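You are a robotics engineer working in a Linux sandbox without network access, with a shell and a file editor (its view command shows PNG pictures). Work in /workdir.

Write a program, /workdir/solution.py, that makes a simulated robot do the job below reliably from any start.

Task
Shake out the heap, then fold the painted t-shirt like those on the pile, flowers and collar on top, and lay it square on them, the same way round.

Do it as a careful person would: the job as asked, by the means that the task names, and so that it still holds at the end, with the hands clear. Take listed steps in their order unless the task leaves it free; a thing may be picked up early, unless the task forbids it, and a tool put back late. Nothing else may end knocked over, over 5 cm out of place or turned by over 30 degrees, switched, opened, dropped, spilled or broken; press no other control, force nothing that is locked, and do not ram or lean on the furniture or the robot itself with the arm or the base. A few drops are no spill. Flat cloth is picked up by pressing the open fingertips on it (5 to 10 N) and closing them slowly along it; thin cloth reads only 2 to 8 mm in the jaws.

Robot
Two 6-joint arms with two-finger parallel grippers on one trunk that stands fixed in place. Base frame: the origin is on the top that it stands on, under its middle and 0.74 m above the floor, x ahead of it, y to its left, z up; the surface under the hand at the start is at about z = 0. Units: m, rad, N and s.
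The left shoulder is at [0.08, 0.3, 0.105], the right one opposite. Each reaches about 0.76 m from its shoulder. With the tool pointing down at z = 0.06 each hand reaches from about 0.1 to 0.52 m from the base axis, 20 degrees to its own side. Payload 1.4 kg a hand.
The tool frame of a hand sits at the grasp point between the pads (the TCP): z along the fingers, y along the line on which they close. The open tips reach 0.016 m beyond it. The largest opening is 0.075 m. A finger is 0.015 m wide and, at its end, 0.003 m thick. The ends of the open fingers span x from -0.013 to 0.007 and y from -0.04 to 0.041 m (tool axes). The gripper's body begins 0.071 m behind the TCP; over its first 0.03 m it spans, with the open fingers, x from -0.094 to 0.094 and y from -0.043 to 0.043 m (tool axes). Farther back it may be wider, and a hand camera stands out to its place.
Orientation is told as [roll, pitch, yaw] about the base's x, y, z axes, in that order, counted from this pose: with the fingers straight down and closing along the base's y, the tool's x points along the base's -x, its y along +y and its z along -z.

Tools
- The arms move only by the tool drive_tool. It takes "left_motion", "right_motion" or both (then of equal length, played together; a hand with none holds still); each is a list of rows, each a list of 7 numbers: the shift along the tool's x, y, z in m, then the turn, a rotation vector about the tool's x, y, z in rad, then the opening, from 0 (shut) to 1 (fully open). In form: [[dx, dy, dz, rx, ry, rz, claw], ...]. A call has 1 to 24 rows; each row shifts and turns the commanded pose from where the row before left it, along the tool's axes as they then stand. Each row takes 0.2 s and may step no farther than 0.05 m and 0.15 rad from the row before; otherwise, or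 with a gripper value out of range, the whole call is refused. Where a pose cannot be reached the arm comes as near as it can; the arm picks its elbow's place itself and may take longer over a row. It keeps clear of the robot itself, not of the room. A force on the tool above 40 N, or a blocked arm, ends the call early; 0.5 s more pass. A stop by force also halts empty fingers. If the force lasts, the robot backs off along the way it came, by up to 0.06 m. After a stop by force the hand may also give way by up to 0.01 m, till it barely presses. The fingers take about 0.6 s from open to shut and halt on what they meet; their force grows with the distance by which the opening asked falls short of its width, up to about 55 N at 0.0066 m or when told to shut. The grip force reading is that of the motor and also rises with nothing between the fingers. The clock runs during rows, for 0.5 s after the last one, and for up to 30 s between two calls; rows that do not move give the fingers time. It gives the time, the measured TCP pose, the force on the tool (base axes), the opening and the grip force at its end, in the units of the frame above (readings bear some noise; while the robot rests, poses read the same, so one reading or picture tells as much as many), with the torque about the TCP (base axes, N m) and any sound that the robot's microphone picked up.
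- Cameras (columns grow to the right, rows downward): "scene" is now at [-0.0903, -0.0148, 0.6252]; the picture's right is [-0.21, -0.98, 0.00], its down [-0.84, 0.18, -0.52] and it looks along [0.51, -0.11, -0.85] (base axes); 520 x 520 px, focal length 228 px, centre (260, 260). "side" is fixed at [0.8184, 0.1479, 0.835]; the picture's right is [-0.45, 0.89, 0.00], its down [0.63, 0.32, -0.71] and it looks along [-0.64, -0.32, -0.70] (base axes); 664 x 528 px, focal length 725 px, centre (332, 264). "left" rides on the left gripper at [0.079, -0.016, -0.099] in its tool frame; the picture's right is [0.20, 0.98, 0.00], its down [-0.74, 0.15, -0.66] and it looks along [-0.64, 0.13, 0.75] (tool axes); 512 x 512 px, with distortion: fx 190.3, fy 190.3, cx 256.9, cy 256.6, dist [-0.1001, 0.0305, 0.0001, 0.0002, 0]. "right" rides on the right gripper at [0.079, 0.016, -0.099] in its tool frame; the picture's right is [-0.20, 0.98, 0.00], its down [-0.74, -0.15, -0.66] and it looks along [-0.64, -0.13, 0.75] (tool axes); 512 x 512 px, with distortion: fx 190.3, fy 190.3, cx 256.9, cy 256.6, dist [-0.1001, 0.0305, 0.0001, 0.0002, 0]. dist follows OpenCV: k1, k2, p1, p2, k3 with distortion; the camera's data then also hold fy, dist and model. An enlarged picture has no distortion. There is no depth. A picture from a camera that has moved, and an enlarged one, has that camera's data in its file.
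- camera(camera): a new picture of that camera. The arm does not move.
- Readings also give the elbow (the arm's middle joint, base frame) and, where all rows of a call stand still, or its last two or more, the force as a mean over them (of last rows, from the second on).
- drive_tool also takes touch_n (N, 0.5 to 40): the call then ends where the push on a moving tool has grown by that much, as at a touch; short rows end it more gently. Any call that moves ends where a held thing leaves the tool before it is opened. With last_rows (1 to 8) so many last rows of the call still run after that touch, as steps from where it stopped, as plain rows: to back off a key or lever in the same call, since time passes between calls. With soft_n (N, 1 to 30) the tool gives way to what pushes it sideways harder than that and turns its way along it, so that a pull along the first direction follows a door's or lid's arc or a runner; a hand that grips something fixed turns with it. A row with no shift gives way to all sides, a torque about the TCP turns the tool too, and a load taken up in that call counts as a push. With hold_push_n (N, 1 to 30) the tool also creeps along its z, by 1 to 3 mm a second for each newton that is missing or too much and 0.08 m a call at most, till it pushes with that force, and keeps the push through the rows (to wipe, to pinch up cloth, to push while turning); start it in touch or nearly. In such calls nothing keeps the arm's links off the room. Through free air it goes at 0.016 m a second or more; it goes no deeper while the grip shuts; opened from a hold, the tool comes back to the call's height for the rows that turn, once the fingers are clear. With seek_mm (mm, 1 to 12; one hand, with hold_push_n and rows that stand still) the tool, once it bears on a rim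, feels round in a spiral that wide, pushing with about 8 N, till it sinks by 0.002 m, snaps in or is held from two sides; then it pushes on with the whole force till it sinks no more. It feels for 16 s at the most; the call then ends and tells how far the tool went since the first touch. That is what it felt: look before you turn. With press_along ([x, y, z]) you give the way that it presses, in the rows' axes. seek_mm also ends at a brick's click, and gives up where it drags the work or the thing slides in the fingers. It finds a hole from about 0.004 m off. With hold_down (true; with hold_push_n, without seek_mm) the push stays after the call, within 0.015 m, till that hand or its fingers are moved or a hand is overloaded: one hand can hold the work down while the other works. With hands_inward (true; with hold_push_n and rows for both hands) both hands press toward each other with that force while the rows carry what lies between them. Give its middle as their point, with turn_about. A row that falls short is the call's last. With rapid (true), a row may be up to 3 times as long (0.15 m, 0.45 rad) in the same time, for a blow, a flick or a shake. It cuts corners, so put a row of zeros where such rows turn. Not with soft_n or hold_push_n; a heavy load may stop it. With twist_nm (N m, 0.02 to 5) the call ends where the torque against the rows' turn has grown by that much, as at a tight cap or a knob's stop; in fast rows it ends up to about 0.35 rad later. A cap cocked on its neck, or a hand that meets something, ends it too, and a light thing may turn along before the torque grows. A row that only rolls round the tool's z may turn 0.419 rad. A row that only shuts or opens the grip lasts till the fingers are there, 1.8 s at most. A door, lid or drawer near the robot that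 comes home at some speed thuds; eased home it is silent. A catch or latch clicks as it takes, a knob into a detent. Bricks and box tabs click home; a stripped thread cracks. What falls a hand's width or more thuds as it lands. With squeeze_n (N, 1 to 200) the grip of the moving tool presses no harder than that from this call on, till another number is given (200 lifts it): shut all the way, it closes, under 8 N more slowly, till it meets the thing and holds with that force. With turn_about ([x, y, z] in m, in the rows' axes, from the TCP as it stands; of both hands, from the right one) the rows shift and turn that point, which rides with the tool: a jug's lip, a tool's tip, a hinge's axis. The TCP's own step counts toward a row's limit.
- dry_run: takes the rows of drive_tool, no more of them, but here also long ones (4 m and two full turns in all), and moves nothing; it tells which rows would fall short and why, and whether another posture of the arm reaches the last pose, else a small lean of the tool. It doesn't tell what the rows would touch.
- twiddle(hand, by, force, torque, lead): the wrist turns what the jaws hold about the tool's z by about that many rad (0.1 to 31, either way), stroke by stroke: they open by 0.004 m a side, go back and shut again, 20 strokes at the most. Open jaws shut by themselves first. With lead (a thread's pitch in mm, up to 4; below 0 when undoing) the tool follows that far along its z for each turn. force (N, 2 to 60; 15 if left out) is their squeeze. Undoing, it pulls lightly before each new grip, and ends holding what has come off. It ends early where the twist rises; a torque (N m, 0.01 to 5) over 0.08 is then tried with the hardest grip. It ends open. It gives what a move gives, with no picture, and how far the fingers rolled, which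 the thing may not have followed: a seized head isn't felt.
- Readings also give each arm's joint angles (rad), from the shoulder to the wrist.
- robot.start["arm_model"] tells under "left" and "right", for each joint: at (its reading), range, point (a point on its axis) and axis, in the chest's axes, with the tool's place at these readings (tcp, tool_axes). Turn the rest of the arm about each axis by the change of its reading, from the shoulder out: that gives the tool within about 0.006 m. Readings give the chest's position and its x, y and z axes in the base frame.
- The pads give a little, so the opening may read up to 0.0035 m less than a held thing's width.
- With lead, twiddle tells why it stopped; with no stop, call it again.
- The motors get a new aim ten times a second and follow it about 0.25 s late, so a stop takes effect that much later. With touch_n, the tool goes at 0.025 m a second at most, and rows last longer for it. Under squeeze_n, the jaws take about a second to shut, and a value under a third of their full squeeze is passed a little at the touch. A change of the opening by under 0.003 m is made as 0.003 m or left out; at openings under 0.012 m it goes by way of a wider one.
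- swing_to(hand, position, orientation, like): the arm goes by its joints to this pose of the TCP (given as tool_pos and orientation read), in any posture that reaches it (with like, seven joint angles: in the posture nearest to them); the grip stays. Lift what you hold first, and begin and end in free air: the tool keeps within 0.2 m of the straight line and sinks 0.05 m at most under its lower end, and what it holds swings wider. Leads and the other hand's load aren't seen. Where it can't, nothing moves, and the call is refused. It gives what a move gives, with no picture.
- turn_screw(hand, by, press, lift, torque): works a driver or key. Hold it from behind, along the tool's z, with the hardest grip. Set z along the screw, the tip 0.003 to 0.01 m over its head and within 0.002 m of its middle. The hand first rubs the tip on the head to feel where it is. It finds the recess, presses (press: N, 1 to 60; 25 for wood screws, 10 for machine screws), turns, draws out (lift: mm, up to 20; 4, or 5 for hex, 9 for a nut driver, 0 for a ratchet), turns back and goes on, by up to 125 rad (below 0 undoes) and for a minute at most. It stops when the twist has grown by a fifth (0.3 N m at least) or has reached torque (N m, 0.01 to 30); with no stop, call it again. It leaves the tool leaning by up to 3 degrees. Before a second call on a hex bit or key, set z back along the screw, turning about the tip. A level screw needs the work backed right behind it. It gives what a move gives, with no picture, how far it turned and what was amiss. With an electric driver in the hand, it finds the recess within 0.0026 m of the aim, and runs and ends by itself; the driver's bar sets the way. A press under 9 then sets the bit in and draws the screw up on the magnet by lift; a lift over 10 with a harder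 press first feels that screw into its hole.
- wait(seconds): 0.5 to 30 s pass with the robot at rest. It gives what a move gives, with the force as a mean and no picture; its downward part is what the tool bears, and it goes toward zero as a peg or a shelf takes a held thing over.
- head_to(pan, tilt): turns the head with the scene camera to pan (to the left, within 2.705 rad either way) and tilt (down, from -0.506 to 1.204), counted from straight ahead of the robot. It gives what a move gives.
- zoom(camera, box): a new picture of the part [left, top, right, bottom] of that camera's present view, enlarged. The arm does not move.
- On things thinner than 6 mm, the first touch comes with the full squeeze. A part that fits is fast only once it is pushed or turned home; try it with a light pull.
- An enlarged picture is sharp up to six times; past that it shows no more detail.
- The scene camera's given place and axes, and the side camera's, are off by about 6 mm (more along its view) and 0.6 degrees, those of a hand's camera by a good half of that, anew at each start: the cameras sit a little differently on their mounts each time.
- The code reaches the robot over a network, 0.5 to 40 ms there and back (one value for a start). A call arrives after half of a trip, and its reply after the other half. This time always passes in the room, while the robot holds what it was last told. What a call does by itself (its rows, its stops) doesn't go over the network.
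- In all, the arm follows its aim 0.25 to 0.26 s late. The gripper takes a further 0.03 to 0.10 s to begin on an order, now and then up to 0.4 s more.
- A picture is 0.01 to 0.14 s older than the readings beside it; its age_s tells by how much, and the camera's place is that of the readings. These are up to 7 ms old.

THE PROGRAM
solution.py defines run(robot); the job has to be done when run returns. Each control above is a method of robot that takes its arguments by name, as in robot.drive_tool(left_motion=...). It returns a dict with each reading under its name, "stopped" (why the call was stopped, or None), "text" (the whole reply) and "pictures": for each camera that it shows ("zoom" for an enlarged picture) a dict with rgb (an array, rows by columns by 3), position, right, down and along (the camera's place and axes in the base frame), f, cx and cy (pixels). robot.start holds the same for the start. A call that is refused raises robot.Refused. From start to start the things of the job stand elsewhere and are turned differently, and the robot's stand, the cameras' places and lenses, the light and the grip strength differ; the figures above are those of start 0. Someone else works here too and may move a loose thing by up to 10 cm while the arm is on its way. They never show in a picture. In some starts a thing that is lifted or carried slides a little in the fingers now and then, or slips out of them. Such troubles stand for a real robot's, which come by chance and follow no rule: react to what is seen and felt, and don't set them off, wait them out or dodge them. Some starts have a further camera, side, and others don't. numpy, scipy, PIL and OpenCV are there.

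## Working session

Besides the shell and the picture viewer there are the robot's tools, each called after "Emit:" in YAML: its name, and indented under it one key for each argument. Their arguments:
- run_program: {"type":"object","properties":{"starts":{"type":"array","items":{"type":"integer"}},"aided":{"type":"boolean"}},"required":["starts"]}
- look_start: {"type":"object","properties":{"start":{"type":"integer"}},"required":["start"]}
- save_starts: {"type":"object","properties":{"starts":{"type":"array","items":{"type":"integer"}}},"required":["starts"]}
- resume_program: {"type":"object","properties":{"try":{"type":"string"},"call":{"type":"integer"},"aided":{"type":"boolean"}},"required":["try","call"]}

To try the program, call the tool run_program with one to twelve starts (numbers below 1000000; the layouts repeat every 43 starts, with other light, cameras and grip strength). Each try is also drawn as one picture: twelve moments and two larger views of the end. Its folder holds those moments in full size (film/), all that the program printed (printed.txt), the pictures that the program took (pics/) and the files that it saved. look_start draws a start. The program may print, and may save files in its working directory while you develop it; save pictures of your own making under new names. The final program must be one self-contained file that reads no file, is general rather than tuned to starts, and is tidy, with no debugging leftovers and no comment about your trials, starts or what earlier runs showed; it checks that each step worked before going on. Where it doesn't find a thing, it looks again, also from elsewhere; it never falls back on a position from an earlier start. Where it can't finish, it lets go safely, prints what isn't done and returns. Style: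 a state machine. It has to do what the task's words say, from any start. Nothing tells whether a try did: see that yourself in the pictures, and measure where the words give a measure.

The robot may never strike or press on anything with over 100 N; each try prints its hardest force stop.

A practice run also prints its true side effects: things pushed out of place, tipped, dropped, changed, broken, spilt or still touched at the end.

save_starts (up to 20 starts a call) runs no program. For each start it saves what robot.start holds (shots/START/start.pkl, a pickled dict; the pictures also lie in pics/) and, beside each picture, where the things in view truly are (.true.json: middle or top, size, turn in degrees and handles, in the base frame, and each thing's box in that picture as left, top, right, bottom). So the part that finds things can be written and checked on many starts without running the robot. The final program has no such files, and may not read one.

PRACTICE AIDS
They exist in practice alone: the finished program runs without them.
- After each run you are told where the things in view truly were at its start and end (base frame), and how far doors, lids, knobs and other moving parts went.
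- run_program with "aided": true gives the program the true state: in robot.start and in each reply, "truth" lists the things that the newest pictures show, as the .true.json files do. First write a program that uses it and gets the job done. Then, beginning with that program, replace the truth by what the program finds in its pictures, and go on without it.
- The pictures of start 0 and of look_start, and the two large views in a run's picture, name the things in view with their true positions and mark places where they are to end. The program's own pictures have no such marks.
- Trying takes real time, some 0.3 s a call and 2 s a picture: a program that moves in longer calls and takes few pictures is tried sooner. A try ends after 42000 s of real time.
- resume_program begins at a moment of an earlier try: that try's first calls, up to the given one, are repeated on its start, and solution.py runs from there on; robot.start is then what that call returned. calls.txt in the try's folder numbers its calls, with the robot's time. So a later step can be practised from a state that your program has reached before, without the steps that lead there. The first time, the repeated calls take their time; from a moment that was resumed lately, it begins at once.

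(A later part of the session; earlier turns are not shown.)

```bash
cd /workdir/dev && cat p3.py
```

```text
# ------------------------------------------------------------------ motion

def leg(step=0.048, rows=1, curved=False, **goals):
    """A stretch of way, straight or curved round the arm's foot.

    Each hand's goal is (point, axes, jaw), with None for no change.
    """
    return step, rows, curved, goals


def through(goals, step=0.035):
    return [leg(step, **each) for each in goals]


class Arms:
    """Both arms, commanded by where their fingertips are to be."""

    def __init__(self, robot, eye):
        self.robot, self.room = robot, eye.room
        self.reply = robot.start
        self.error = {hand: np.zeros(9) for hand in HANDS}
        self.sent = {hand: self.reading(hand) for hand in HANDS}
        self.wish = {hand: self.sent[hand][1] for hand in HANDS}
        self.jaw = {hand: OPENING for hand in HANDS}
        self.rests = {}

    def find_rest(self, hand, eye, cloth):
        """A pose in which the arm hides the least of the table, and none of these points, from the scene camera."""
        swing, radius, z = np.mgrid[-1.3:0.65:0.1, 0.22:0.58:0.04, 0.1:0.17:0.06].reshape(3, -1)
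        points = at(BASE[hand] + radius[:, None] * heading(-SIDE[hand] * swing), z)
        axes = tool_axes(hand, points, np.outer(2 * z + 3 * (radius - 0.38).clip(0), [1, 0, 0]))
        balls = forward(hand, inverse(hand, points, axes))[2]
        table = at(np.mgrid[0.1:0.72:0.04, -0.4:0.45:0.04].reshape(2, -1).T, 0)
        table = table[self.room.inside(table) > 0]
        hidden = [(eye.uncovered(table, each, BALLS) < 0.02).mean() + 2 * (eye.uncovered(cloth, each, BALLS) < 0.04).mean() for each in balls]
        costs = (hidden + 10 * self.room.fault(hand, points, axes) + 2 * (0.035 - self.room.clearance(balls)).clip(0)
                 + 0.03 * norm(points - self.sent[hand][0]))
        self.rests[hand] = points[costs.argmin()], axes[costs.argmin()]

    def reading(self, hand):
        roll, pitch, yaw = self.reply[hand + "_orientation"]
        axes = turn(2, yaw) @ turn(1, pitch) @ turn(0, roll) @ DOWN
        return np.array(self.reply[hand + "_tool_pos"]) + axes @ TIP, axes

    @staticmethod
    def corrected(hand, pose, error):
        """The true pose behind a reading, given offsets of the joints and a shift."""
        tip, axes, _ = forward(hand, inverse(hand, *pose) + error[:6])
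        return tip + error[6:], axes

    def uncorrected(self, hand, point, axes):
        error = self.error[hand]
        return forward(hand, inverse(hand, point - error[6:], axes) - error[:6])[:2]

    def pose(self, hand):
        return self.corrected(hand, self.reading(hand), self.error[hand])

    def aim(self, hand):
        return self.corrected(hand, self.sent[hand], self.error[hand])

    def balls(self, hand):
        return forward(hand, inverse(hand, *self.pose(hand)))[2]

    def width(self, hand):
        return self.reply[hand + "_grip_width"]

    def trace(self, legs):
        """Each hand's way in small steps of point, attitude and jaw; its last wish for axes; where the legs end."""
        ways = {}
        for hand in HANDS:
            point, axes = self.aim(hand)
            ways[hand] = [np.r_[point, attitude(hand, point, axes), self.jaw[hand]]]
        wishes, marks = dict(self.wish), [0]
        for _, _, curved, goals in legs:
            ends = {hand: way[-1].copy() for hand, way in ways.items()}
            for hand, (point, wish, jaw) in goals.items():
                end = ends[hand]
                end[:3], end[6] = end[:3] if point is None else point, end[6] if jaw is None else jaw
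                if point is not None or wish is not None:
                    wishes[hand] = wishes[hand] if wish is None else wish
                    angles = attitude(hand, end[:3], wishes[hand])
                    if wish is None:
                        angles[2] = end[5] + wrap(angles[2] - end[5])
                    end[3:6] = self.room.lean(hand, end[:3], angles)[0]
            count = 1 + int(max(max(norm((ends[hand] - way[-1])[:3]) / 0.02, norm((ends[hand] - way[-1])[3:6]) / 0.12)
                                for hand, way in ways.items()))
            for hand, way in ways.items():
                steps = np.linspace(way[-1], ends[hand], count + 1)
                if curved:
                    outward = steps[[0, -1], :2] - BASE[hand]
                    swing, radius = np.linspace(*np.c_[bearing(outward), norm(outward)], count + 1).T
                    steps[:, :2] = BASE[hand] + radius[:, None] * heading(swing)
                way.extend(steps[1:])
            marks.append(marks[-1] + count)
        return {hand: np.array(way) for hand, way in ways.items()}, wishes, marks

    def plan(self, legs, unchecked=0):
        """The poses of each moving hand row by row, the last wishes for axes, and the worst fault on the way."""
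        ways, wishes, marks = self.trace(legs)
        moving = [hand for hand in HANDS if any(hand in each[-1] for each in legs)]
        for hand in moving:
            ways[hand][:, 3:6] = self.room.lean_along(hand, ways[hand][:, :3], ways[hand][:, 3:6])
        poses = {hand: (way[:, :3], tool_axes(hand, way[:, :3], way[:, 3:6])) for hand, way in ways.items()}
        faults = [self.room.fault(hand, *poses[hand]) for hand in moving] + [crowding(poses["left"], poses["right"])]
        shifts = np.max([norm(np.diff(points, axis=0)) for points, _ in poses.values()], 0)
        turns = np.max([Rotation.from_matrix(axes[:-1].swapaxes(1, 2) @ axes[1:]).magnitude() for _, axes in poses.values()], 0)
        grace = (1.3 - np.r_[0, np.cumsum(shifts)] / 0.2).clip(0, 1)
        fault = max((each - each[0] * grace)[marks[unchecked]:].max() for each in faults)
        stations, careful = [], 0.6 * ndimage.minimum_filter1d(apart(poses["left"], poses["right"]), 7)[1:].clip(0.04)
        for (step, count, _, _), first, last in zip(legs, marks, marks[1:]):
            steps = np.minimum(step, careful + 2 * (careful - 0.04).clip(0))
            times = np.maximum(np.maximum(shifts / steps, turns / np.where(steps > 0.05, 0.3, 0.14))[first:last], 1e-6)
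            times = np.r_[0, np.cumsum(times)]
            count = max(count, int(np.ceil(times[-1] - 0.03)))
            stations += list(np.interp(np.linspace(0, times[-1], count + 1)[1:], times, np.arange(first, last + 1)))
        rows = {hand: np.array([np.interp(stations, np.arange(len(column)), column) for column in ways[hand].T]).T for hand in moving}
        return ({hand: [(row[:3], tool_axes(hand, row[:3], row[3:6]), row[6]) for row in rows[hand]] for hand in moving},
                wishes, fault)

    def rows(self, ways, most_shift, most_turn):
        """Relative rows for drive_tool; a step that is too long is cut up."""
        rows = {hand: [] for hand in ways}
        last = {hand: (self.sent[hand][0] - self.sent[hand][1] @ TIP, self.sent[hand][1]) for hand in ways}
        for poses in zip(*ways.values()):
            goals = {hand: (point - axes @ TIP, axes, jaw) for hand, (point, axes, jaw) in zip(ways, poses)}
            parts = int(max(max(norm(goals[hand][0] - last[hand][0]) / most_shift,
                                norm(rotvec(last[hand][1], goals[hand][1])) / most_turn) for hand in ways)) + 1
            for hand, (point, axes, jaw) in goals.items():
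                shift, spin = (point - last[hand][0]) / parts, rotvec(last[hand][1], axes) / parts
                frame = last[hand][1]
                for _ in range(parts):
                    rows[hand].append([float(v) for v in (*(frame.T @ shift), *spin, np.clip(jaw / OPENING, 0, 1))])
                    frame = frame @ Rotation.from_rotvec(spin).as_matrix()
                last[hand] = point, axes
        return rows

    def move(self, *legs):
        self.move_best([legs])

    def press(self, *legs):
        """Play legs whose goals lie beyond what the hands touch."""
        self.play(*self.plan(legs)[:2], False)

    def move_best(self, routes):
        legs, ways, wishes = self.choose(routes)
        self.play(ways, wishes, any(each[0] > 0.05 for each in legs))

    def choose(self, routes):
        """The first clear one of the routes, else the best if it is nearly clear, with its plan."""
        plans = []
        for legs in routes:
            plans.append((legs, *self.plan(legs)))
            if plans[-1][3] < 0.004:
                break
        *best, fault = min(plans, key=lambda plan: plan[3])
        if fault > 0.014:
            raise Setback("the arms have no clear way")
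        return best

    def move_true(self, legs):
        """Play legs with the hands' lag made up for, if there is room for that."""
        self.move_best([self.made_up(legs), legs])

    def play(self, ways, wishes, rapid):
        ways = {hand: [(*self.uncorrected(hand, point, axes), jaw) for point, axes, jaw in way]
                for hand, way in ways.items()}
        rows = self.rows(ways, *((0.149, 0.449) if rapid else (0.0499, 0.149)))
        self.wish = wishes
        options = {"rapid": True} if rapid else {}
        for first in range(0, max(map(len, rows.values())), 24):
            part = {hand + "_motion": rows[hand][first:first + 24] for hand in rows}
            self.reply = self.robot.drive_tool(**part, **options)
            stopped = self.reply["stopped"]
            trouble = stopped or ("hand out of reach" in self.reply["text"] and "a hand fell short")
            if trouble:
                for hand in ways:
                    self.jaw[hand] = part[hand + "_motion"][-1][6] * OPENING
                    self.settle(hand, not stopped)
                raise Setback(trouble)
        for hand, way in ways.items():
            self.sent[hand], self.jaw[hand] = way[-1][:2], way[-1][2]

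    def settle(self, hand, anew):
        """Take the measured pose for the commanded one, as it is after a stop or else once it is sent anew."""
        self.sent[hand] = self.reading(hand)
        if anew:
            with suppress(self.robot.Refused):
                self.reply = self.robot.swing_to(hand=hand, position=self.reply[hand + "_tool_pos"], like=self.reply[hand + "_joint angles"],
                                                 orientation=self.reply[hand + "_orientation"])

    @staticmethod
    def pressing(hand, point, axes, force):
        """The pose to send a hand to, so that its soft joints press straight down at a point with a force."""
        q = inverse(hand, point, axes)
        levers = (forward(hand, q[..., None, :] + 0.01 * np.eye(6))[0] - forward(hand, q[..., None, :])[0])[..., 2] / 0.01
        tip, axes, _ = forward(hand, q - force * levers / STIFFNESS)
        return tip - 0.004 * UP, axes

    def pinch_options(self, hand, point, closing, slack, rough=False):
        """The best axes for level fingertips that close near a direction, and their costs."""
        yaw, tilt = np.radians(np.mgrid[-180:180:20, -39:40:13] if rough else np.mgrid[-180:180:10, -48:49:6]).reshape(2, -1)
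        point, closing = point[..., None, :], closing[..., None, :]
        axes = turn(2, bearing(closing) - np.pi / 2 + yaw) @ turn(1, tilt) @ DOWN
        faults = self.room.fault(hand, point, axes) * (1 + rough)
        if not rough:
            faults += self.room.fault(hand, *self.pressing(hand, point, axes, 8.0)) + self.room.fault(hand, point + 0.055 * UP, axes)
        roll = attitude(hand, point, axes)[..., 2]
        costs = 1000 * faults + (np.sin(yaw) / slack) ** 4 + 2 * tilt ** 2 + 12 * tilt ** 4 + 0.1 * roll ** 2 + 100 * (np.abs(roll) > 1.85)
        best = np.argsort(costs)[..., :12 if rough else 90]
        return np.take_along_axis(axes, best[..., None, None], -3), np.take_along_axis(costs, best, -1)

    def attitudes(self, ways, wishes):
        """Goals that take both hands on from their first poses, turned as nearly as room allows to the wished axes; their cost."""
        grid = np.mgrid[-0.6:1.81:0.15, -0.9:0.91:0.3, -1.8:1.81:0.45].reshape(3, -1).T
        stages = []
        for i in range(len(ways["left"])):
            options, edge = [], unit(ways["left"][i] - ways["right"][i])
            for hand in HANDS:
                point, wish = ways[hand][i], wishes[hand][i]
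                angles = np.vstack([attitude(hand, point, wish), grid])
                axes = tool_axes(hand, point, angles)
                balls = forward(hand, inverse(hand, point, axes))[2]
                costs = 300 * self.room.fault(hand, point, axes) + 2 * (1 - axes @ (edge @ wish) @ edge) + 0.7 * (1 - axes[:, :, 2] @ wish[:, 2])
                best = np.argsort(costs)[:150] if stages else [0]
                options.append((angles[best], costs[best], balls[best, 4:]))
            angles, costs, balls = zip(*options)
            gaps = cdist(balls[0].reshape(-1, 3), balls[1].reshape(-1, 3)).reshape(balls[0].shape[:2] * 2) - BALLS[4:, None, None] - BALLS[4:]
            total = costs[0][:, None] + costs[1] + 400 * (0.03 - gaps.min((1, 3))).clip(0)
            changes = [cdist(now, before, "sqeuclidean") for now, before in zip(angles, stages[-1][0] if stages else angles)]
            if stages:
                total += (((stages[-1][1] + changes[0][..., None]).min(1))[:, None] + changes[1]).min(2)
            stages.append((angles, total, changes))
        chosen, ahead = [], 0
        for angles, total, changes in reversed(stages):
            picks = np.unravel_index((total + ahead).argmin(), total.shape)
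            ahead = changes[0][picks[0]][:, None] + changes[1][picks[1]]
            chosen.insert(0, [each[pick] for each, pick in zip(angles, picks)])
        return self.polished(ways, wishes, np.array(chosen))

    def polished(self, ways, wishes, rough):
        """Goals with rough attitudes bettered, so that the arms keep clear between the marks too; their cost."""
        marks = np.arange(len(rough))
        blend = (1 - np.abs(np.arange(0.25, marks[-1] + 0.1, 0.25)[:, None] - marks)).clip(0)
        edges = ways["left"] - ways["right"]
        edges = (edges / norm(edges)[:, None])[..., None]

        def misfits(free):
            angles = np.concatenate([np.broadcast_to(rough[:1], (len(free), 1, 2, 3)), free.reshape(len(free), -1, 2, 3)], 1)
            parts, poses = [np.diff(angles, axis=1), 10 * (np.abs(angles[..., 1:]) - [1.25, 1.88]).clip(0)], []
            for i, hand in enumerate(HANDS):
                points = blend @ ways[hand]
                poses.append((points, tool_axes(hand, points, blend @ angles[:, :, i])))
                astray = tool_axes(hand, ways[hand], angles[:, :, i]) - wishes[hand]
                parts += [150 * self.room.fault(hand, *poses[-1]), astray @ wishes[hand].swapaxes(1, 2) @ edges, 0.6 * astray[..., 2]]
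            parts.append(200 * (0.03 - apart(*poses)).clip(0))
            return np.hstack([part.reshape(len(free), -1) for part in parts])

        def slopes(free):
            values = misfits(free + 0.01 * np.eye(len(free) + 1, len(free), -1))
            return (values[1:] - values[0]).T / 0.01

        fit = least_squares(lambda free: misfits(free[None])[0], rough[1:].ravel() + 0.003, slopes, max_nfev=25, ftol=1e-3)
        return [{hand: (ways[hand][i], tool_axes(hand, ways[hand][i], angles), None) for hand, angles in zip(HANDS, pair)}
                for i, pair in enumerate(fit.x.reshape(-1, 2, 3), 1)], 2 * fit.cost

    def made_up(self, legs):
        """The legs with their goals shifted by as much as the hands now trail and sag."""
        lags = {hand: np.clip(self.aim(hand)[0] - self.pose(hand)[0], -0.012, [0.012, 0.012, 0.03]) for hand in HANDS}
        return [(*pace, {hand: (point + lags[hand], *rest) for hand, (point, *rest) in goals.items()}) for *pace, goals in legs]

    def detour(self, goals):
        """Legs by which the hands get round each other and the room, found by growing random trees from both ends."""
        poses = [{hand: self.aim(hand) for hand in HANDS}, {hand: goals.get(hand, self.aim(hand))[:2] for hand in HANDS}]
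        ends = np.array([[np.r_[point, self.room.lean(hand, point, attitude(hand, point, axes))[0]]
                          for hand, (point, axes) in each.items()] for each in poses])
        scale, moving = np.array([1.0, 1.0, 1.0, 0.2, 0.2, 0.12]), np.array([[hand in goals] for hand in HANDS])

        def faults(states):
            pair = [(each[:, :3], tool_axes(hand, each[:, :3], each[:, 3:])) for hand, each in zip(HANDS, states.swapaxes(0, 1))]
            floor = (ends[:, None, :, 2] + 0.4 * (norm(states[..., :2] - ends[:, None, :, :2]) - 0.03).clip(0)).min(0).clip(None, 0.07)
            return sum(map(self.room.fault, HANDS, *zip(*pair))) + crowding(*pair) + (floor - states[..., 2]).clip(0).sum(-1)

        def advance(here, there):
            states = np.linspace(here, there, 2 + int(norm((there - here) * scale).max() / 0.015))
            grace = (1.3 - norm((states - ends[:, None]) * scale).max(-1) / 0.15).clip(0, 1)
            good = np.argmax(np.r_[faults(states) > 0.002 + end_faults @ grace, True])
            return states[good - 1 if good == len(states) else max(good - 2, 0)]

        def grow(tree, target):
            path = min(tree, key=lambda path: np.square((path[-1] - target) * scale).sum())
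            tree.append([*path, advance(path[-1], target)])
            return tree[-1][-1]

        end_faults, trees, dice = faults(ends), [[[end]] for end in ends], np.random.default_rng(0)
        for count in range(500):
            target = ends[0] + dice.uniform(-0.3, 1.3, (2, 1)).clip(0, 1) * (ends[1] - ends[0])
            target += moving * dice.uniform(0, 0.14, (2, 1)) * dice.normal(size=(2, 6)) / scale
            reached = grow(trees[count % 2], target)
            if np.allclose(grow(trees[1 - count % 2], reached), reached):
                path = trees[0][-1] + trees[1][-1][-2::-1]
                while len(path) > 1:
                    path = next((path[i:] for i in range(len(path) - 1, 1, -1) if np.allclose(advance(path[0], path[i]), path[i])), path[1:])
                    yield leg(0.06, **{hand: (state[:3], tool_axes(hand, state[:3], state[3:]), goals[hand][2])
                                       for hand, state in zip(HANDS, path[0]) if hand in goals})
                return
        raise Setback("the arms have no clear way")

    def travel(self, **goals):
        """Go through free air to goals, coming from above where there is room for that."""
        def routes():
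            lifts = {hand: (at(self.aim(hand)[0], 0.09), None, None) for hand in goals if self.aim(hand)[0][2] < 0.07}
            overs = {hand: (at(point, max(0.09, point[2])), *rest) for hand, (point, *rest) in goals.items()}
            downs = {hand: goal for hand, goal in goals.items() if goal[0][2] < 0.09}
            yield [each for each in (leg(0.07, **lifts), leg(0.08, curved=True, **overs), leg(0.03, **downs)) if each[-1]]
            yield list(self.detour(goals))

        self.move_best(routes())

    def park(self, *hands):
        """Take hands out of the scene camera's view of the table."""
        goals = {hand: (*self.rests[hand], None) for hand in hands or HANDS if norm(self.aim(hand)[0] - self.rests[hand][0]) > 0.04}
        if goals:
            self.travel(**goals)


def calibrate(arms, eye):
    """Show the fingertips over free spots of the table, touch them, and fit the arms' and the camera's errors."""
    grid, room = eye.GRID, eye.room
    sights, touches = [], []
    for hand in HANDS:
        options = []
        for xy in np.mgrid[0.16:0.6:0.035, -0.3:0.31:0.035].reshape(2, -1).T:
            point = at(xy, 0.04)
            angles, fault = room.lean(hand, point, np.zeros(3))
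            if fault > 0 or abs(angles[0]) > 0.5 or room.inside(xy) < 0.05:
                continue
            axes = tool_axes(hand, point, angles + np.outer([-0.9, -0.45, 0, 0.45, 0.9], UP))
            poses = {hand: (point, axes), OTHER[hand]: arms.aim(OTHER[hand])}
            faults = room.fault(hand, point, axes) + room.fault(hand, at(xy, 0), axes) + crowding(poses["left"], poses["right"])
            margins = [min(eye.uncovered(point, balls[:-2], BALLS[:-2] + 0.012), eye.uncovered(point, arms.balls(OTHER[hand]), BALLS))
                       for balls in forward(hand, inverse(hand, point, axes))[2]] - 100 * faults
            if margins.max() > 0.02:
                options.append((point, axes[margins.argmax()]))
        tried, wanted = [], len(sights) + 6
        while len(sights) < wanted and len(tried) < 9:
            free = -grid.depth(eye.view().cloth)
            options = [(point, axes) for point, axes in options if grid.sample(free, point) > 0.05]
            if not options:
                break
            apart = [min([norm(point - t) for t in tried], default=-norm(point - [0.3, 0, 0])) for point, _ in options]
            point, axes = options.pop(int(np.argmax(apart)))
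            tried.append(point)
            try:
                arms.travel(**{hand: (point, axes, 0.0)})
                pose = arms.reading(hand)
                picture = eye.close_up([pose[0] + 0.07 * at(heading(k * np.pi / 2), 0) for k in range(4)])
                pixel = find_fingertip(picture, pose[0], pose[1][:, 2])
                if pixel is not None:
                    sights.append((hand, pose, picture, pixel))
                arms.press(leg(0.008, **{hand: (*arms.pressing(hand, at(point, -0.004), axes, 4.0), None)}))
                touches.append((hand, arms.reading(hand)))
            except Setback:
                continue
        arms.park(hand)
    fit_errors(arms, eye, sights, touches)
    return sights, touches


def fit_errors(arms, eye, sights, touches):
    spread = np.array([0.01] * 3 + [0.006] * 3 + ([0.015, 0.015, 0.02, 0.04, 0.04, 0.03] + [0.003] * 3) * 2)

    def misfit(x):
        errors = dict(zip(HANDS, x[6:].reshape(2, 9)))
        gaps = [Arms.corrected(hand, pose, errors[hand])[0][2] for hand, pose in touches]
        for hand, pose, picture, pixel in sights:
            point, _ = Arms.corrected(hand, pose, errors[hand])
            gaps += list((project(picture, point, x[:6]) - pixel) * norm(point - picture["position"]) / picture["f"])
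        return np.array(gaps) / 0.002

    def soft(x):
        gaps = misfit(x * spread)
        return np.r_[gaps / (1 + (gaps / 2.5) ** 2) ** 0.35, x]

    x = least_squares(soft, np.zeros(24), max_nfev=12).x * spread
    eye.error = x[:6]
    arms.error = dict(zip(HANDS, x[6:].reshape(2, 9)))
    return misfit(x) * 2
```

```bash
cd /workdir/dev && cat p4.py
```

```text
# ---------------------------------------------------------- handling cloth

Grip = namedtuple("Grip", "point axes")


class Sight:
    """The shirt in one view: its cells, its outline, the part of that which is clear of hidden places, and its tips."""

    def __init__(self, view, mask, hidden):
        self.view, self.grid, self.mask, self.hidden = view, view.grid, mask, hidden
        self.middle = self.grid.xy[mask].mean(0)
        self.flowers = self.grid.xy[mask & view.yellow]
        self.rim = self.grid.outline(mask)
        self.edge = self.rim[self.grid.sample(self.grid.depth(hidden), self.rim) < -0.005]
        disc = np.mgrid[-1:1.01:0.2, -1:1.01:0.2].reshape(2, -1).T
        disc = disc[norm(disc) < 1.01] * 0.04
        covered = self.grid.sample(mask, self.rim[:, None] + disc)
        share = ndimage.uniform_filter1d(covered.mean(1), 5, mode="wrap")
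        peaks = np.flatnonzero((share == ndimage.minimum_filter1d(share, 25, mode="wrap")) & (share < 0.43))
        self.corners = []
        for i in peaks[np.argsort(share[peaks])]:
            if all(norm(self.rim[i] - corner[0]) > 0.015 for corner in self.corners):
                self.corners.append((self.rim[i], unit(covered[i] @ disc), share[i]))


class Box:
    """The rectangle round a folded shirt: its frame, whose y points to the collar, its half sizes, and how well the shirt fills it."""

    def __init__(self, rim, collar):
        angle, low, high = self.bounds(rim, collar)
        self.frame, self.collar = Site(spun((low + high) / 2, angle), angle), across(heading(angle))
        self.width, self.length = (high - low) / 2
        self.fill = cv2.contourArea(rim.astype(np.float32)) / np.prod(high - low)

    @staticmethod
    def bounds(rim, collar):
        angle = bearing(collar) - np.pi / 2
        for _ in range(3):
            x, y = spun(rim, -angle).T
            levels = np.linspace(*np.percentile(y, [25, 80]), 12)
            middles = [(near.min() + near.max()) / 2 for near in (x[np.abs(y - level) < 0.006] for level in levels)]
            angle -= np.arctan(np.polyfit(levels, middles, 1)[0])
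        return angle, *np.percentile(spun(rim, -angle), [4, 96], axis=0)

    def fits(self, shortest, longest):
        return 0.165 < 2 * self.width < 0.215 and shortest < 2 * self.length < longest and self.fill > 0.85


class Packet(Box):
    """The rectangle round the shirt once it is folded in half, set by its fold, since the collar's end may lie loose."""

    @staticmethod
    def bounds(rim, collar):
        angle = bearing(collar) - np.pi / 2
        for reach in (0.05, 0.03, 0.02):
            x, y = spun(rim, -angle).T
            left, right = np.percentile(x[y < y.min() + 0.09], [12, 88])
            fold = (np.abs(x - (left + right) / 2) < 0.06) & (y < np.percentile(y, 10) + reach)
            turned, angle = angle, angle + np.arctan(np.polyfit(x[fold], y[fold], 1)[0])
        return turned, np.array([left, np.median(y[fold])]), np.array([right, np.percentile(y, 96)])


class Site:
    """A place and direction on the table at which a move, told in its own frame, is made."""

    def __init__(self, origin, angle):
        self.origin, self.angle = origin, np.asarray(angle)

    def __call__(self, points):
        points = np.asarray(points, float)
        if self.angle.ndim:
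            points = points[..., None, :]
        return at(self.origin + spun(points[..., :2], self.angle), points[..., 2])

    def ways(self, ways):
        return {hand: self(way) for hand, way in ways.items()}


class Haul:
    """Ways for both hands to draw the folded shirt by its fold over the table and up onto the pile.

    A pose is the shirt's middle and its angle; side tells which side of it the left hand holds.
    """
    CORNERS = np.array([(x, y, 0) for x in (-0.09, 0.09) for y in (-0.115, 0.0, 0.105)])
    CLIMB = np.array([(0.28, 0.03), (0.26, 0.08), (0.21, 0.12), (0.13, 0.12), (0.032, 0.12), (0.011, 0.093), (0.0, 0.065)])
    STOPS = np.mgrid[0.15:0.66:0.035, -0.5:0.4:0.035, -np.pi:3.1:np.pi / 12].reshape(3, -1).T
    REGRIP = 4.0

    def __init__(self, bench):
        self.bench, pile = bench, bench.pile
        ahead = self.CLIMB[:, :1]
        slants = np.linspace(-0.8, 0.8, 17)
        middles = Site(pile.middle, pile.angle)(np.stack(np.broadcast_arrays(slants * (ahead - 0.05).clip(0), ahead, 0), -1))
        climbs = at(middles[..., :2], pile.angle)
        costs = np.minimum(*[self.strain(climbs[0], side) for side in (1, -1)]) + self.cramped(climbs[0]) + 3 * slants ** 2
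        self.climb = climbs[:, costs.argmin()]

    @staticmethod
    def unwound(poses, side):
        """The poses with the angles that they are reached at without crossing the arms."""
        return at(poses, side * np.pi / 2 + wrap(poses[..., 2] - side * np.pi / 2))

    @staticmethod
    def tips(hand, points):
        """Where fingertips must be to hold cloth at points: far out they point outward, and there their reach ends."""
        outward = points[..., :2] - BASE[hand]
        short = np.interp(norm(outward), [0.5, 0.72, 0.795, 0.995], [0.0, 0.018, 0.018, 0.218])
        return points - at(outward * (short / norm(outward))[..., None], 0)

    def strain(self, poses, side, z=0.04):
        """How hard it is for the arms to hold the shirt in poses."""
        site = Site(poses[:, :2], poses[:, 2])
        points = {hand: site([0.07 * side * SIDE[hand], -0.1, z]) for hand in HANDS}
        line = self.unwound(poses, side)[:, 2] - side * np.pi / 2
        crossed = sum((SIDE[hand] * (bearing(point[:, :2] - BASE[hand]) - line) - 1.35).clip(0) for hand, point in points.items())
        return 8 * crossed ** 2 + sum(self.bench.reach.cost(hand, self.tips(hand, point)) for hand, point in points.items())

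    def cramped(self, poses):
        return self.bench.unfit(Site(poses[:, :2], poses[:, 2])(self.CORNERS)).sum(0)

    def costs(self, starts, ends, side):
        """How bad it is to go straight between poses; the shirt follows best forward, less well sideways and not backward."""
        poses = np.linspace(*np.broadcast_arrays(self.unwound(starts, side), self.unwound(ends, side)), 6)
        steps = np.diff(poses, axis=0)
        aside, back = np.moveaxis(spun(steps[..., :2], -poses[1:, :, 2] + steps[..., 2] / 2), -1, 0)
        sliding = 2 * np.abs(aside - 0.06 * steps[..., 2]) + 0.5 * np.abs(back) + 30 * back.clip(0) + 0.6 * np.abs(steps[..., 2])
        later = poses[1:].reshape(-1, 3)
        return sliding.sum(0) + 0.5 * (self.strain(later, side) + self.cramped(later)).reshape(5, -1).max(0)

    def onward(self, poses, side):
        """How bad it is to go straight from poses to the pile and up on it."""
        return self.costs(poses, self.climb[0], side) + 0.5 * self.strain(self.climb[3:], side, 0.12).max()

    def trouble(self, poses):
        return np.minimum(self.onward(poses, 1), self.onward(poses, -1)).clip(None, 2 * self.REGRIP)

    def routes(self, pose):
        """Routes from a pose, the best first: the side, the poses, their heights and whether they end on the pile."""
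        firsts = {side: self.costs(pose, self.STOPS, side) for side in (1, -1)}
        seconds = {side: self.onward(self.STOPS, side) for side in (1, -1)}
        regrip = {side: self.REGRIP + self.strain(self.STOPS, side, 0.0) for side in (1, -1)}
        options = [(side, side == then, firsts[side] + seconds[then] + (side != then) * regrip[then]) for side in (1, -1) for then in (1, -1)]
        for _ in range(5):
            side, onto, costs = min(options, key=lambda option: option[2].min())
            stop = self.STOPS[costs.argmin()]
            print('  route', side, onto, stop, round(costs.min(), 1))
            costs += 2 * (norm((self.STOPS - stop) * [1, 1, 0.15]) < 0.08) + 0.7
            marks = self.unwound(np.array([pose, stop, self.climb[0]][:2 + onto]), side)
            poses = np.vstack([np.linspace(here, there, 2 + int(norm((there - here) * [1, 1, 0.2]) / 0.11))[1:] for here, there in zip(marks, marks[1:])])
            climb = self.unwound(self.climb, side)[1:][:99 * onto]
            yield side, np.vstack([marks[0], poses, climb]), np.r_[np.full(1 + len(poses), 0.025), self.CLIMB[1:1 + len(climb), 1]], onto


class Bench:
    """The robot at its table: what it sees, and the moves that it makes with cloth."""

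    def __init__(self, robot):
        self.eye = Eye(robot)
        self.room, self.grid = self.eye.room, self.eye.GRID
        self.arms = Arms(robot, self.eye)
        self.reach = Reach(self.room)
        self.pile = self.gauge = None
        self.holding = set()

    def look(self):
        view = self.eye.view()
        self.pile.follow(view)
        table = self.room.inside(self.grid.xy) > -0.15
        hidden = self.pile.mask(self.grid)
        parts = blobs(morph(view.cloth & table & ~hidden, cv2.MORPH_OPEN, 2), 1500)
        if not parts:
            raise Setback("the shirt is not to be seen")
        return Sight(view, parts[0], hidden)

    def grips(self, *choices, slack=1.1):
        """Poses to pinch in and their cost, the best first; a choice gives each hand a point and a way of closing."""
        found = []
        for spots in choices:
            options = {hand: (self.arms.aim(hand)[0][None], self.arms.aim(hand)[1][None], np.zeros(1), np.ones(1)) for hand in HANDS}
            for hand, (point, closing) in spots.items():
                axes, costs = self.arms.pinch_options(hand, point, closing, slack)
                costs += 100 * (self.room.inside(point) < 0.02) + 100 * (self.pile.distance(point) < 0.025)
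                options[hand] = np.array([point, point + 0.04 * UP]), axes, costs, axes[:, :2, 1] @ closing > 0
            left, right = options["left"], options["right"]
            gaps = apart((left[0][:, None, None], left[1][:, None]), (right[0][:, None, None], right[1])).min(0)
            costs = left[2][:, None] + right[2] + 1200 * (0.026 - gaps).clip(0) + 12 * (0.05 - gaps).clip(0)
            flips = 2 * left[3][:, None] + right[3]
            for flip in np.unique(flips):
                best = np.unravel_index(np.where(flips == flip, costs, np.inf).argmin(), costs.shape)
                found.append(({hand: Grip(spots[hand][0], options[hand][1][i]) for hand, i in zip(HANDS, best) if hand in spots}, costs[best]))
        return sorted(found, key=lambda each: each[1])

    @staticmethod
    def either_way(*spots):
        return [dict(zip(HANDS, order)) for order in (spots, spots[::-1])]

    def best_course(self, choices, course):
        """Of the ways to pinch, the one that best allows the course to follow; gives it, and the goals of that course."""
        plans = []
        for grips, cost in choices:
            if cost < min(choices[0][1] + 5, 14):
                goals, more = self.arms.attitudes(*course(grips))
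                lifted = leg(**{hand: (grip.point + 0.025 * UP, grip.axes, None) for hand, grip in grips.items()})
                fault = self.arms.plan([lifted, *through(goals)], 1)[2]
                plans += [(cost + 0.25 * more + 300 * fault, grips, goals)] * int(fault < 0.014)
                print('  course', round(cost, 1), round(more, 1), round(fault, 3), [attitude(h, *grips[h][:2]).round(1).tolist() for h in HANDS])
        if not plans:
            raise Setback("the hands have no room for the next move")
        return min(plans, key=lambda plan: plan[0])[1:]

    def rough_costs(self, spots, slack):
        """Roughly what it costs to pinch with both hands, for many pairs of points and ways of closing."""
        (left, costs), (right, more) = (self.arms.pinch_options(hand, *spots[hand], slack, True) for hand in HANDS)
        gaps = apart((spots["left"][0][:, None, None], left[:, :, None]), (spots["right"][0][:, None, None], right[:, None]))
        return (costs[:, :, None] + more[:, None] + 600 * (0.03 - gaps).clip(0)).min((1, 2))

    def pinch(self, grips, force=7.0):
        """Press the open fingertips on the cloth, close them slowly along it and lift a little."""
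        arms = self.arms
        arms.travel(**{hand: (point + 0.055 * UP, axes, 0.04) for hand, (point, axes) in grips.items()})
        aims = {hand: (point + at(point - arms.pose(hand)[0], 0), axes) for hand, (point, axes) in grips.items()}

        def above(height):
            return {hand: (point + height * UP, axes, None) for hand, (point, axes) in aims.items()}

        def pressed(share, jaw=None):
            return {hand: (*arms.pressing(hand, *aim, share * force), jaw) for hand, aim in aims.items()}

        self.holding |= set(grips)
        arms.press(leg(0.02, **above(0.006)), leg(rows=3, **pressed(0.9)))
        try:
            arms.press(leg(rows=7, **pressed(1.15, 0.0)), leg(rows=2, **pressed(1.0)))
        except Setback:
            arms.press(leg(rows=3, **pressed(1.0, 0.0)))
        arms.press(leg(0.02, **above(0.025)))
        self.check_hold()

    def check_hold(self):
        if any(self.arms.width(hand) < 0.001 for hand in self.holding):
            raise Setback("a hand holds no cloth")

    def release(self, *hands, rise=0.06, stroke=np.zeros(2)):
        """Let go, smooth the pinched edges with a stroke, and draw the fingers back and up."""
        arms = self.arms

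        def each(share, back, jaw=None):
            aims = {hand: arms.aim(hand) for hand in hands}
            return {hand: (point + at(share * stroke, 0.003) + back * unit(0.6 * UP - axes[:, 2]), None, jaw) for hand, (point, axes) in aims.items()}

        arms.move_best([leg(rows=3, **each(0.4 * reach, 0, 0.03)), leg(0.02, **each(reach, 0)), leg(0.03, **each(reach, share * rise))]
                       for reach, share in ((1, 1), (1, 0.5), (0.4, 1), (0, 1), (0, 0.5), (0, 0)))
        self.holding -= set(hands)

    def unfit(self, xy):
        """How bad a place on the table is for cloth to lie."""
        xy = xy[..., :2]
        feet = np.minimum(np.minimum(norm(xy - BASE["left"]), norm(xy - BASE["right"])), norm(xy)) - 0.06
        walls = self.room.from_walls(xy)
        room = np.array([self.pile.distance(xy) - 0.01, feet, self.room.inside(xy), walls - 0.03, xy[..., 0] - 0.04])
        return (30 * (-room).clip(0) + 2 * (0.04 - room).clip(0, 0.04)).sum(0)

    def sites(self, ways, cloth, angles, later, trouble):
        """Sites at which the hands can follow their ways, the cloth finds room and later points are in reach."""
        x, y, angle = (a.ravel() for a in np.meshgrid(np.arange(0.12, 0.56, 0.015), np.arange(-0.33, 0.34, 0.015), angles))
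        origin, costs = np.c_[x, y], 0.5 * np.hypot(x - 0.3, y)

        def reaching(site, points):
            return sum(np.min([self.reach.cost(hand, site(each)) for hand in HANDS if key != OTHER[hand]], 0).max(0)
                       for key, each in points.items())

        def cramped(site):
            spots = [site(point) for each in later.values() for point in each]
            return sum(150 * (0.04 - np.minimum(self.pile.distance(spot), self.room.inside(spot) + 0.01)).clip(0) for spot in spots)

        def crowded(site):
            points = {hand: site(ways[hand]) if hand in ways else self.arms.aim(hand)[0] for hand in HANDS}
            return 50 * crowding(*[(point, self.holding_axes(hand, point)) for hand, point in points.items()]).max(0)

        for term, keep in ((lambda site: reaching(site, {hand: way[[0, -1]] for hand, way in ways.items()}), 12000),
                           (lambda site: reaching(site, ways) + 2.5 * reaching(site, later) + cramped(site) + self.unfit(site(cloth)).sum(0), 1200),
                           (trouble, 400), (crowded, 400)):
            costs = costs + term(Site(origin, angle))
            best = np.argsort(costs)[:keep]
            origin, angle, costs = origin[best], angle[best], costs[best]
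        penalties = np.zeros(len(costs))
        for _ in range(10):
            best = (costs + penalties).argmin()
            yield Site(origin[best], angle[best]), costs[best]
            penalties += 0.5 * (norm(origin - origin[best]) + 0.2 * np.abs(angle - angle[best]) < 0.035)

    def site(self, ways, cloth, angles, later, trouble=lambda site: 0):
        """The best of the sites whose ways the arms can really take, and its cost."""
        tried = []
        for site, cost in self.sites(ways, np.array(cloth), np.radians(angles), later, trouble):
            extra = 200 * self.arms.plan(self.along(site.ways(ways)), 1)[2]
            tried.append((site, cost + extra))
            if extra < 0.3:
                break
        return min(tried, key=lambda each: each[1])

    @staticmethod
    def holding_axes(hand, point):
        """Axes for hanging cloth, the fingers pointing the more outward the higher and farther they are."""
        tilt = np.minimum(2.4 * point[..., 2] + 3 * (norm(point[..., :2] - BASE[hand]) - 0.48).clip(0), 1.3)
        return tool_axes(hand, point, tilt[..., None] * [1, 0, 0])

    def along(self, ways, step=0.06):
        """Legs that take held cloth through each hand's points."""
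        return [leg(step, **{hand: (point, self.holding_axes(hand, point), None) for hand, point in zip(ways, points)})
                for points in zip(*ways.values())]

    def hoist(self, ways):
        """Lift held cloth to the first points of the ways, straight or else by going up them backward."""
        heres = {hand: self.arms.aim(hand)[0] for hand in ways}
        last = len(next(iter(ways.values()))) - 1
        routes = []
        for join in dict.fromkeys((last // 2, 1, 0, last)):
            for rise in (0.12, 0.04):
                first = {hand: (at(here + 0.15 * (ways[hand][join] - here), here[2] + rise), None, None) for hand, here in heres.items()}
                routes.append([leg(0.07, **first), *self.along({hand: way[join::-1] for hand, way in ways.items()}, 0.07)])
        self.arms.move_best(routes)
        self.check_hold()

    def shake(self, way, times):
        """Jerk the hanging cloth to and fro along a way."""
        aims = {hand: self.arms.aim(hand) for hand in self.holding}
        back, rest = ({hand: (*each, None) for hand, each in goals.items()} for goals in (aims, dict.fromkeys(aims, (None, None))))
        jerks = [{hand: (point + size * unit(way - drop * UP), axes, None) for hand, (point, axes) in aims.items()}
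                 for size, drop in ((0.1, 0.2), (0.07, 0.5), (0.05, 1.0))]
        self.arms.move_best(through([jerk, back, rest], 0.14) * times for jerk in jerks)
        self.check_hold()

    def onto(self, poses, ways):
        """The ways, with a start put before them on which the hands swing round from their poses and rise where there is room."""
        left, right = (np.array([poses[hand][0], ways[hand][0]]) for hand in HANDS)
        angles = wrap(bearing(left - right) - np.pi / 2) + np.pi / 2
        shares, options = np.array([0.0, 0.25, 0.6]), []
        angle, span = (np.interp(shares, [0, 1], ends) for ends in (angles, norm(left - right)))
        for power, early, out in np.mgrid[0.8:2.1:0.6, 0:0.31:0.3, 0:0.11:0.05].reshape(3, -1).T:
            middle = (left + right)[0] / 2 + np.outer(shares + early * (shares > 0), np.diff(left + right, axis=0) / 2) + np.outer(shares > 0, [out, 0, 0])
            start = {hand: at(middle[:, :2] + SIDE[hand] * span[:, None] / 2 * heading(angle), np.interp(shares ** power, [0, 1], ends[:, 2]))
                     for hand, ends in zip(HANDS, (left, right))}
            options.append((sum(self.reach.cost(hand, start[hand][1:] + nudge).sum() for hand in HANDS for nudge in ([0, 0, 0], [-0.03, 0, 0.02]))
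                            + 0.1 * power + 0.2 * early + out, start))
        start = min(options, key=lambda option: option[0])[1]
        return {hand: np.vstack([start[hand], ways[hand]]) for hand in HANDS}

    def slung(self, poses, holds, ways):
        """The course from poses onto two ways and along them, with the cloth between the hands untwisted.

        A hold is the axes in which a hand has pinched, with the direction in which the cloth runs from there to the other hand.
        """
        ways = self.onto(poses, ways)
        edges = ways["left"] - ways["right"]
        edges /= norm(edges)[:, None]
        wishes = {}
        for hand, (axes, run) in holds.items():
            fingers = Rotation.from_rotvec(-np.minimum(2.4 * ways[hand][:, 2:], 1.2) * edges).apply(-UP)
            held, hung = (np.stack([edge, down, np.cross(edge, down)], -1) for edge, down in ((at(run, 0), -UP), (-SIDE[hand] * edges, fingers)))
            wishes[hand] = np.concatenate([poses[hand][1][None], (hung @ held.T @ axes)[1:]])
        return ways, wishes

    @staticmethod
    def widened(goals, by):
        """The goals with the hands farther apart."""
        return [{hand: (point + by / 2 * unit(point - each[OTHER[hand]][0]), *rest) for hand, (point, *rest) in each.items()} for each in goals]

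    def tauten(self, goal, most, step):
        """Draw the hands apart from a goal till the cloth between them is taut; gives how much farther than the goal's that is."""
        span, extra = norm(goal["left"][0] - goal["right"][0]), 0.0
        while True:
            self.arms.move(*through(self.widened([goal], extra), 0.05))
            self.check_hold()
            held_back = span + extra - norm(self.arms.pose("left")[0] - self.arms.pose("right")[0])
            if held_back > 0.014 or span + extra >= most:
                return extra - 2 * max(held_back - 0.018, 0)
            extra = min(extra + step, most - span + 1e-6)

    @staticmethod
    def anchor(grip, way):
        """The point by which a grip holds the cloth that lies a certain way from it, once the fingers have gathered the rest."""
        return grip.point + at(way * (0.02 * abs(grip.axes[:2, 1] @ way) + 0.007 * abs(across(grip.axes[:2, 1]) @ way)), 0)

    def fold(self, choices, target):
        """Pinch the cloth, carry the held points over and gently down to their targets, and let go."""
        shares, heights = np.array([(0, 0), (0.1, 0.16), (0.3, 0.33), (0.5, 0.32), (0.7, 0.18), (0.87, 0.06), (1, 0)]).T[..., None]
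        onward = unit(sum(target(grip.point) - grip.point for grip in choices[0][0].values())[:2])
        leaning = Rotation.from_rotvec(0.8 * shares * at(across(onward), 0)).as_matrix()

        def course(grips):
            shifts = {hand: target(self.anchor(grip, onward)) - grip.point for hand, grip in grips.items()}
            return ({hand: grips[hand].point + shares * shift + (0.02 + heights * norm(shift)) * UP for hand, shift in shifts.items()},
                    {hand: leaning @ grip.axes for hand, grip in grips.items()})

        grips, goals = self.best_course(choices, course)
        self.pinch(grips)
        self.arms.move(*through(goals[:-1]))
        self.arms.move_true(through(goals[-1:]))
        self.check_hold()
        self.release(*HANDS, stroke=0.015 * onward)

    def put_down(self):
        """Lower whatever the hands hold toward the middle of the table and let it go."""
        arms = self.arms
        heres = {hand: arms.aim(hand)[0] for hand in self.holding}
        try:
            if any(here[2] > 0.12 and arms.width(hand) > 0.001 for hand, here in heres.items()):
                spots = {hand: np.array([0.28, 0.12 * SIDE[hand] * (len(heres) - 1), 0.1]) for hand in heres}
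                arms.move_best([self.along({hand: [at(here + share * (spots[hand] - here), 0.1), spots[hand]]
                                            for hand, here in heres.items()}) for share in (0.9, 0.5, 0.0)])
        finally:
            if heres:
                self.release(*heres, rise=0.04)
```

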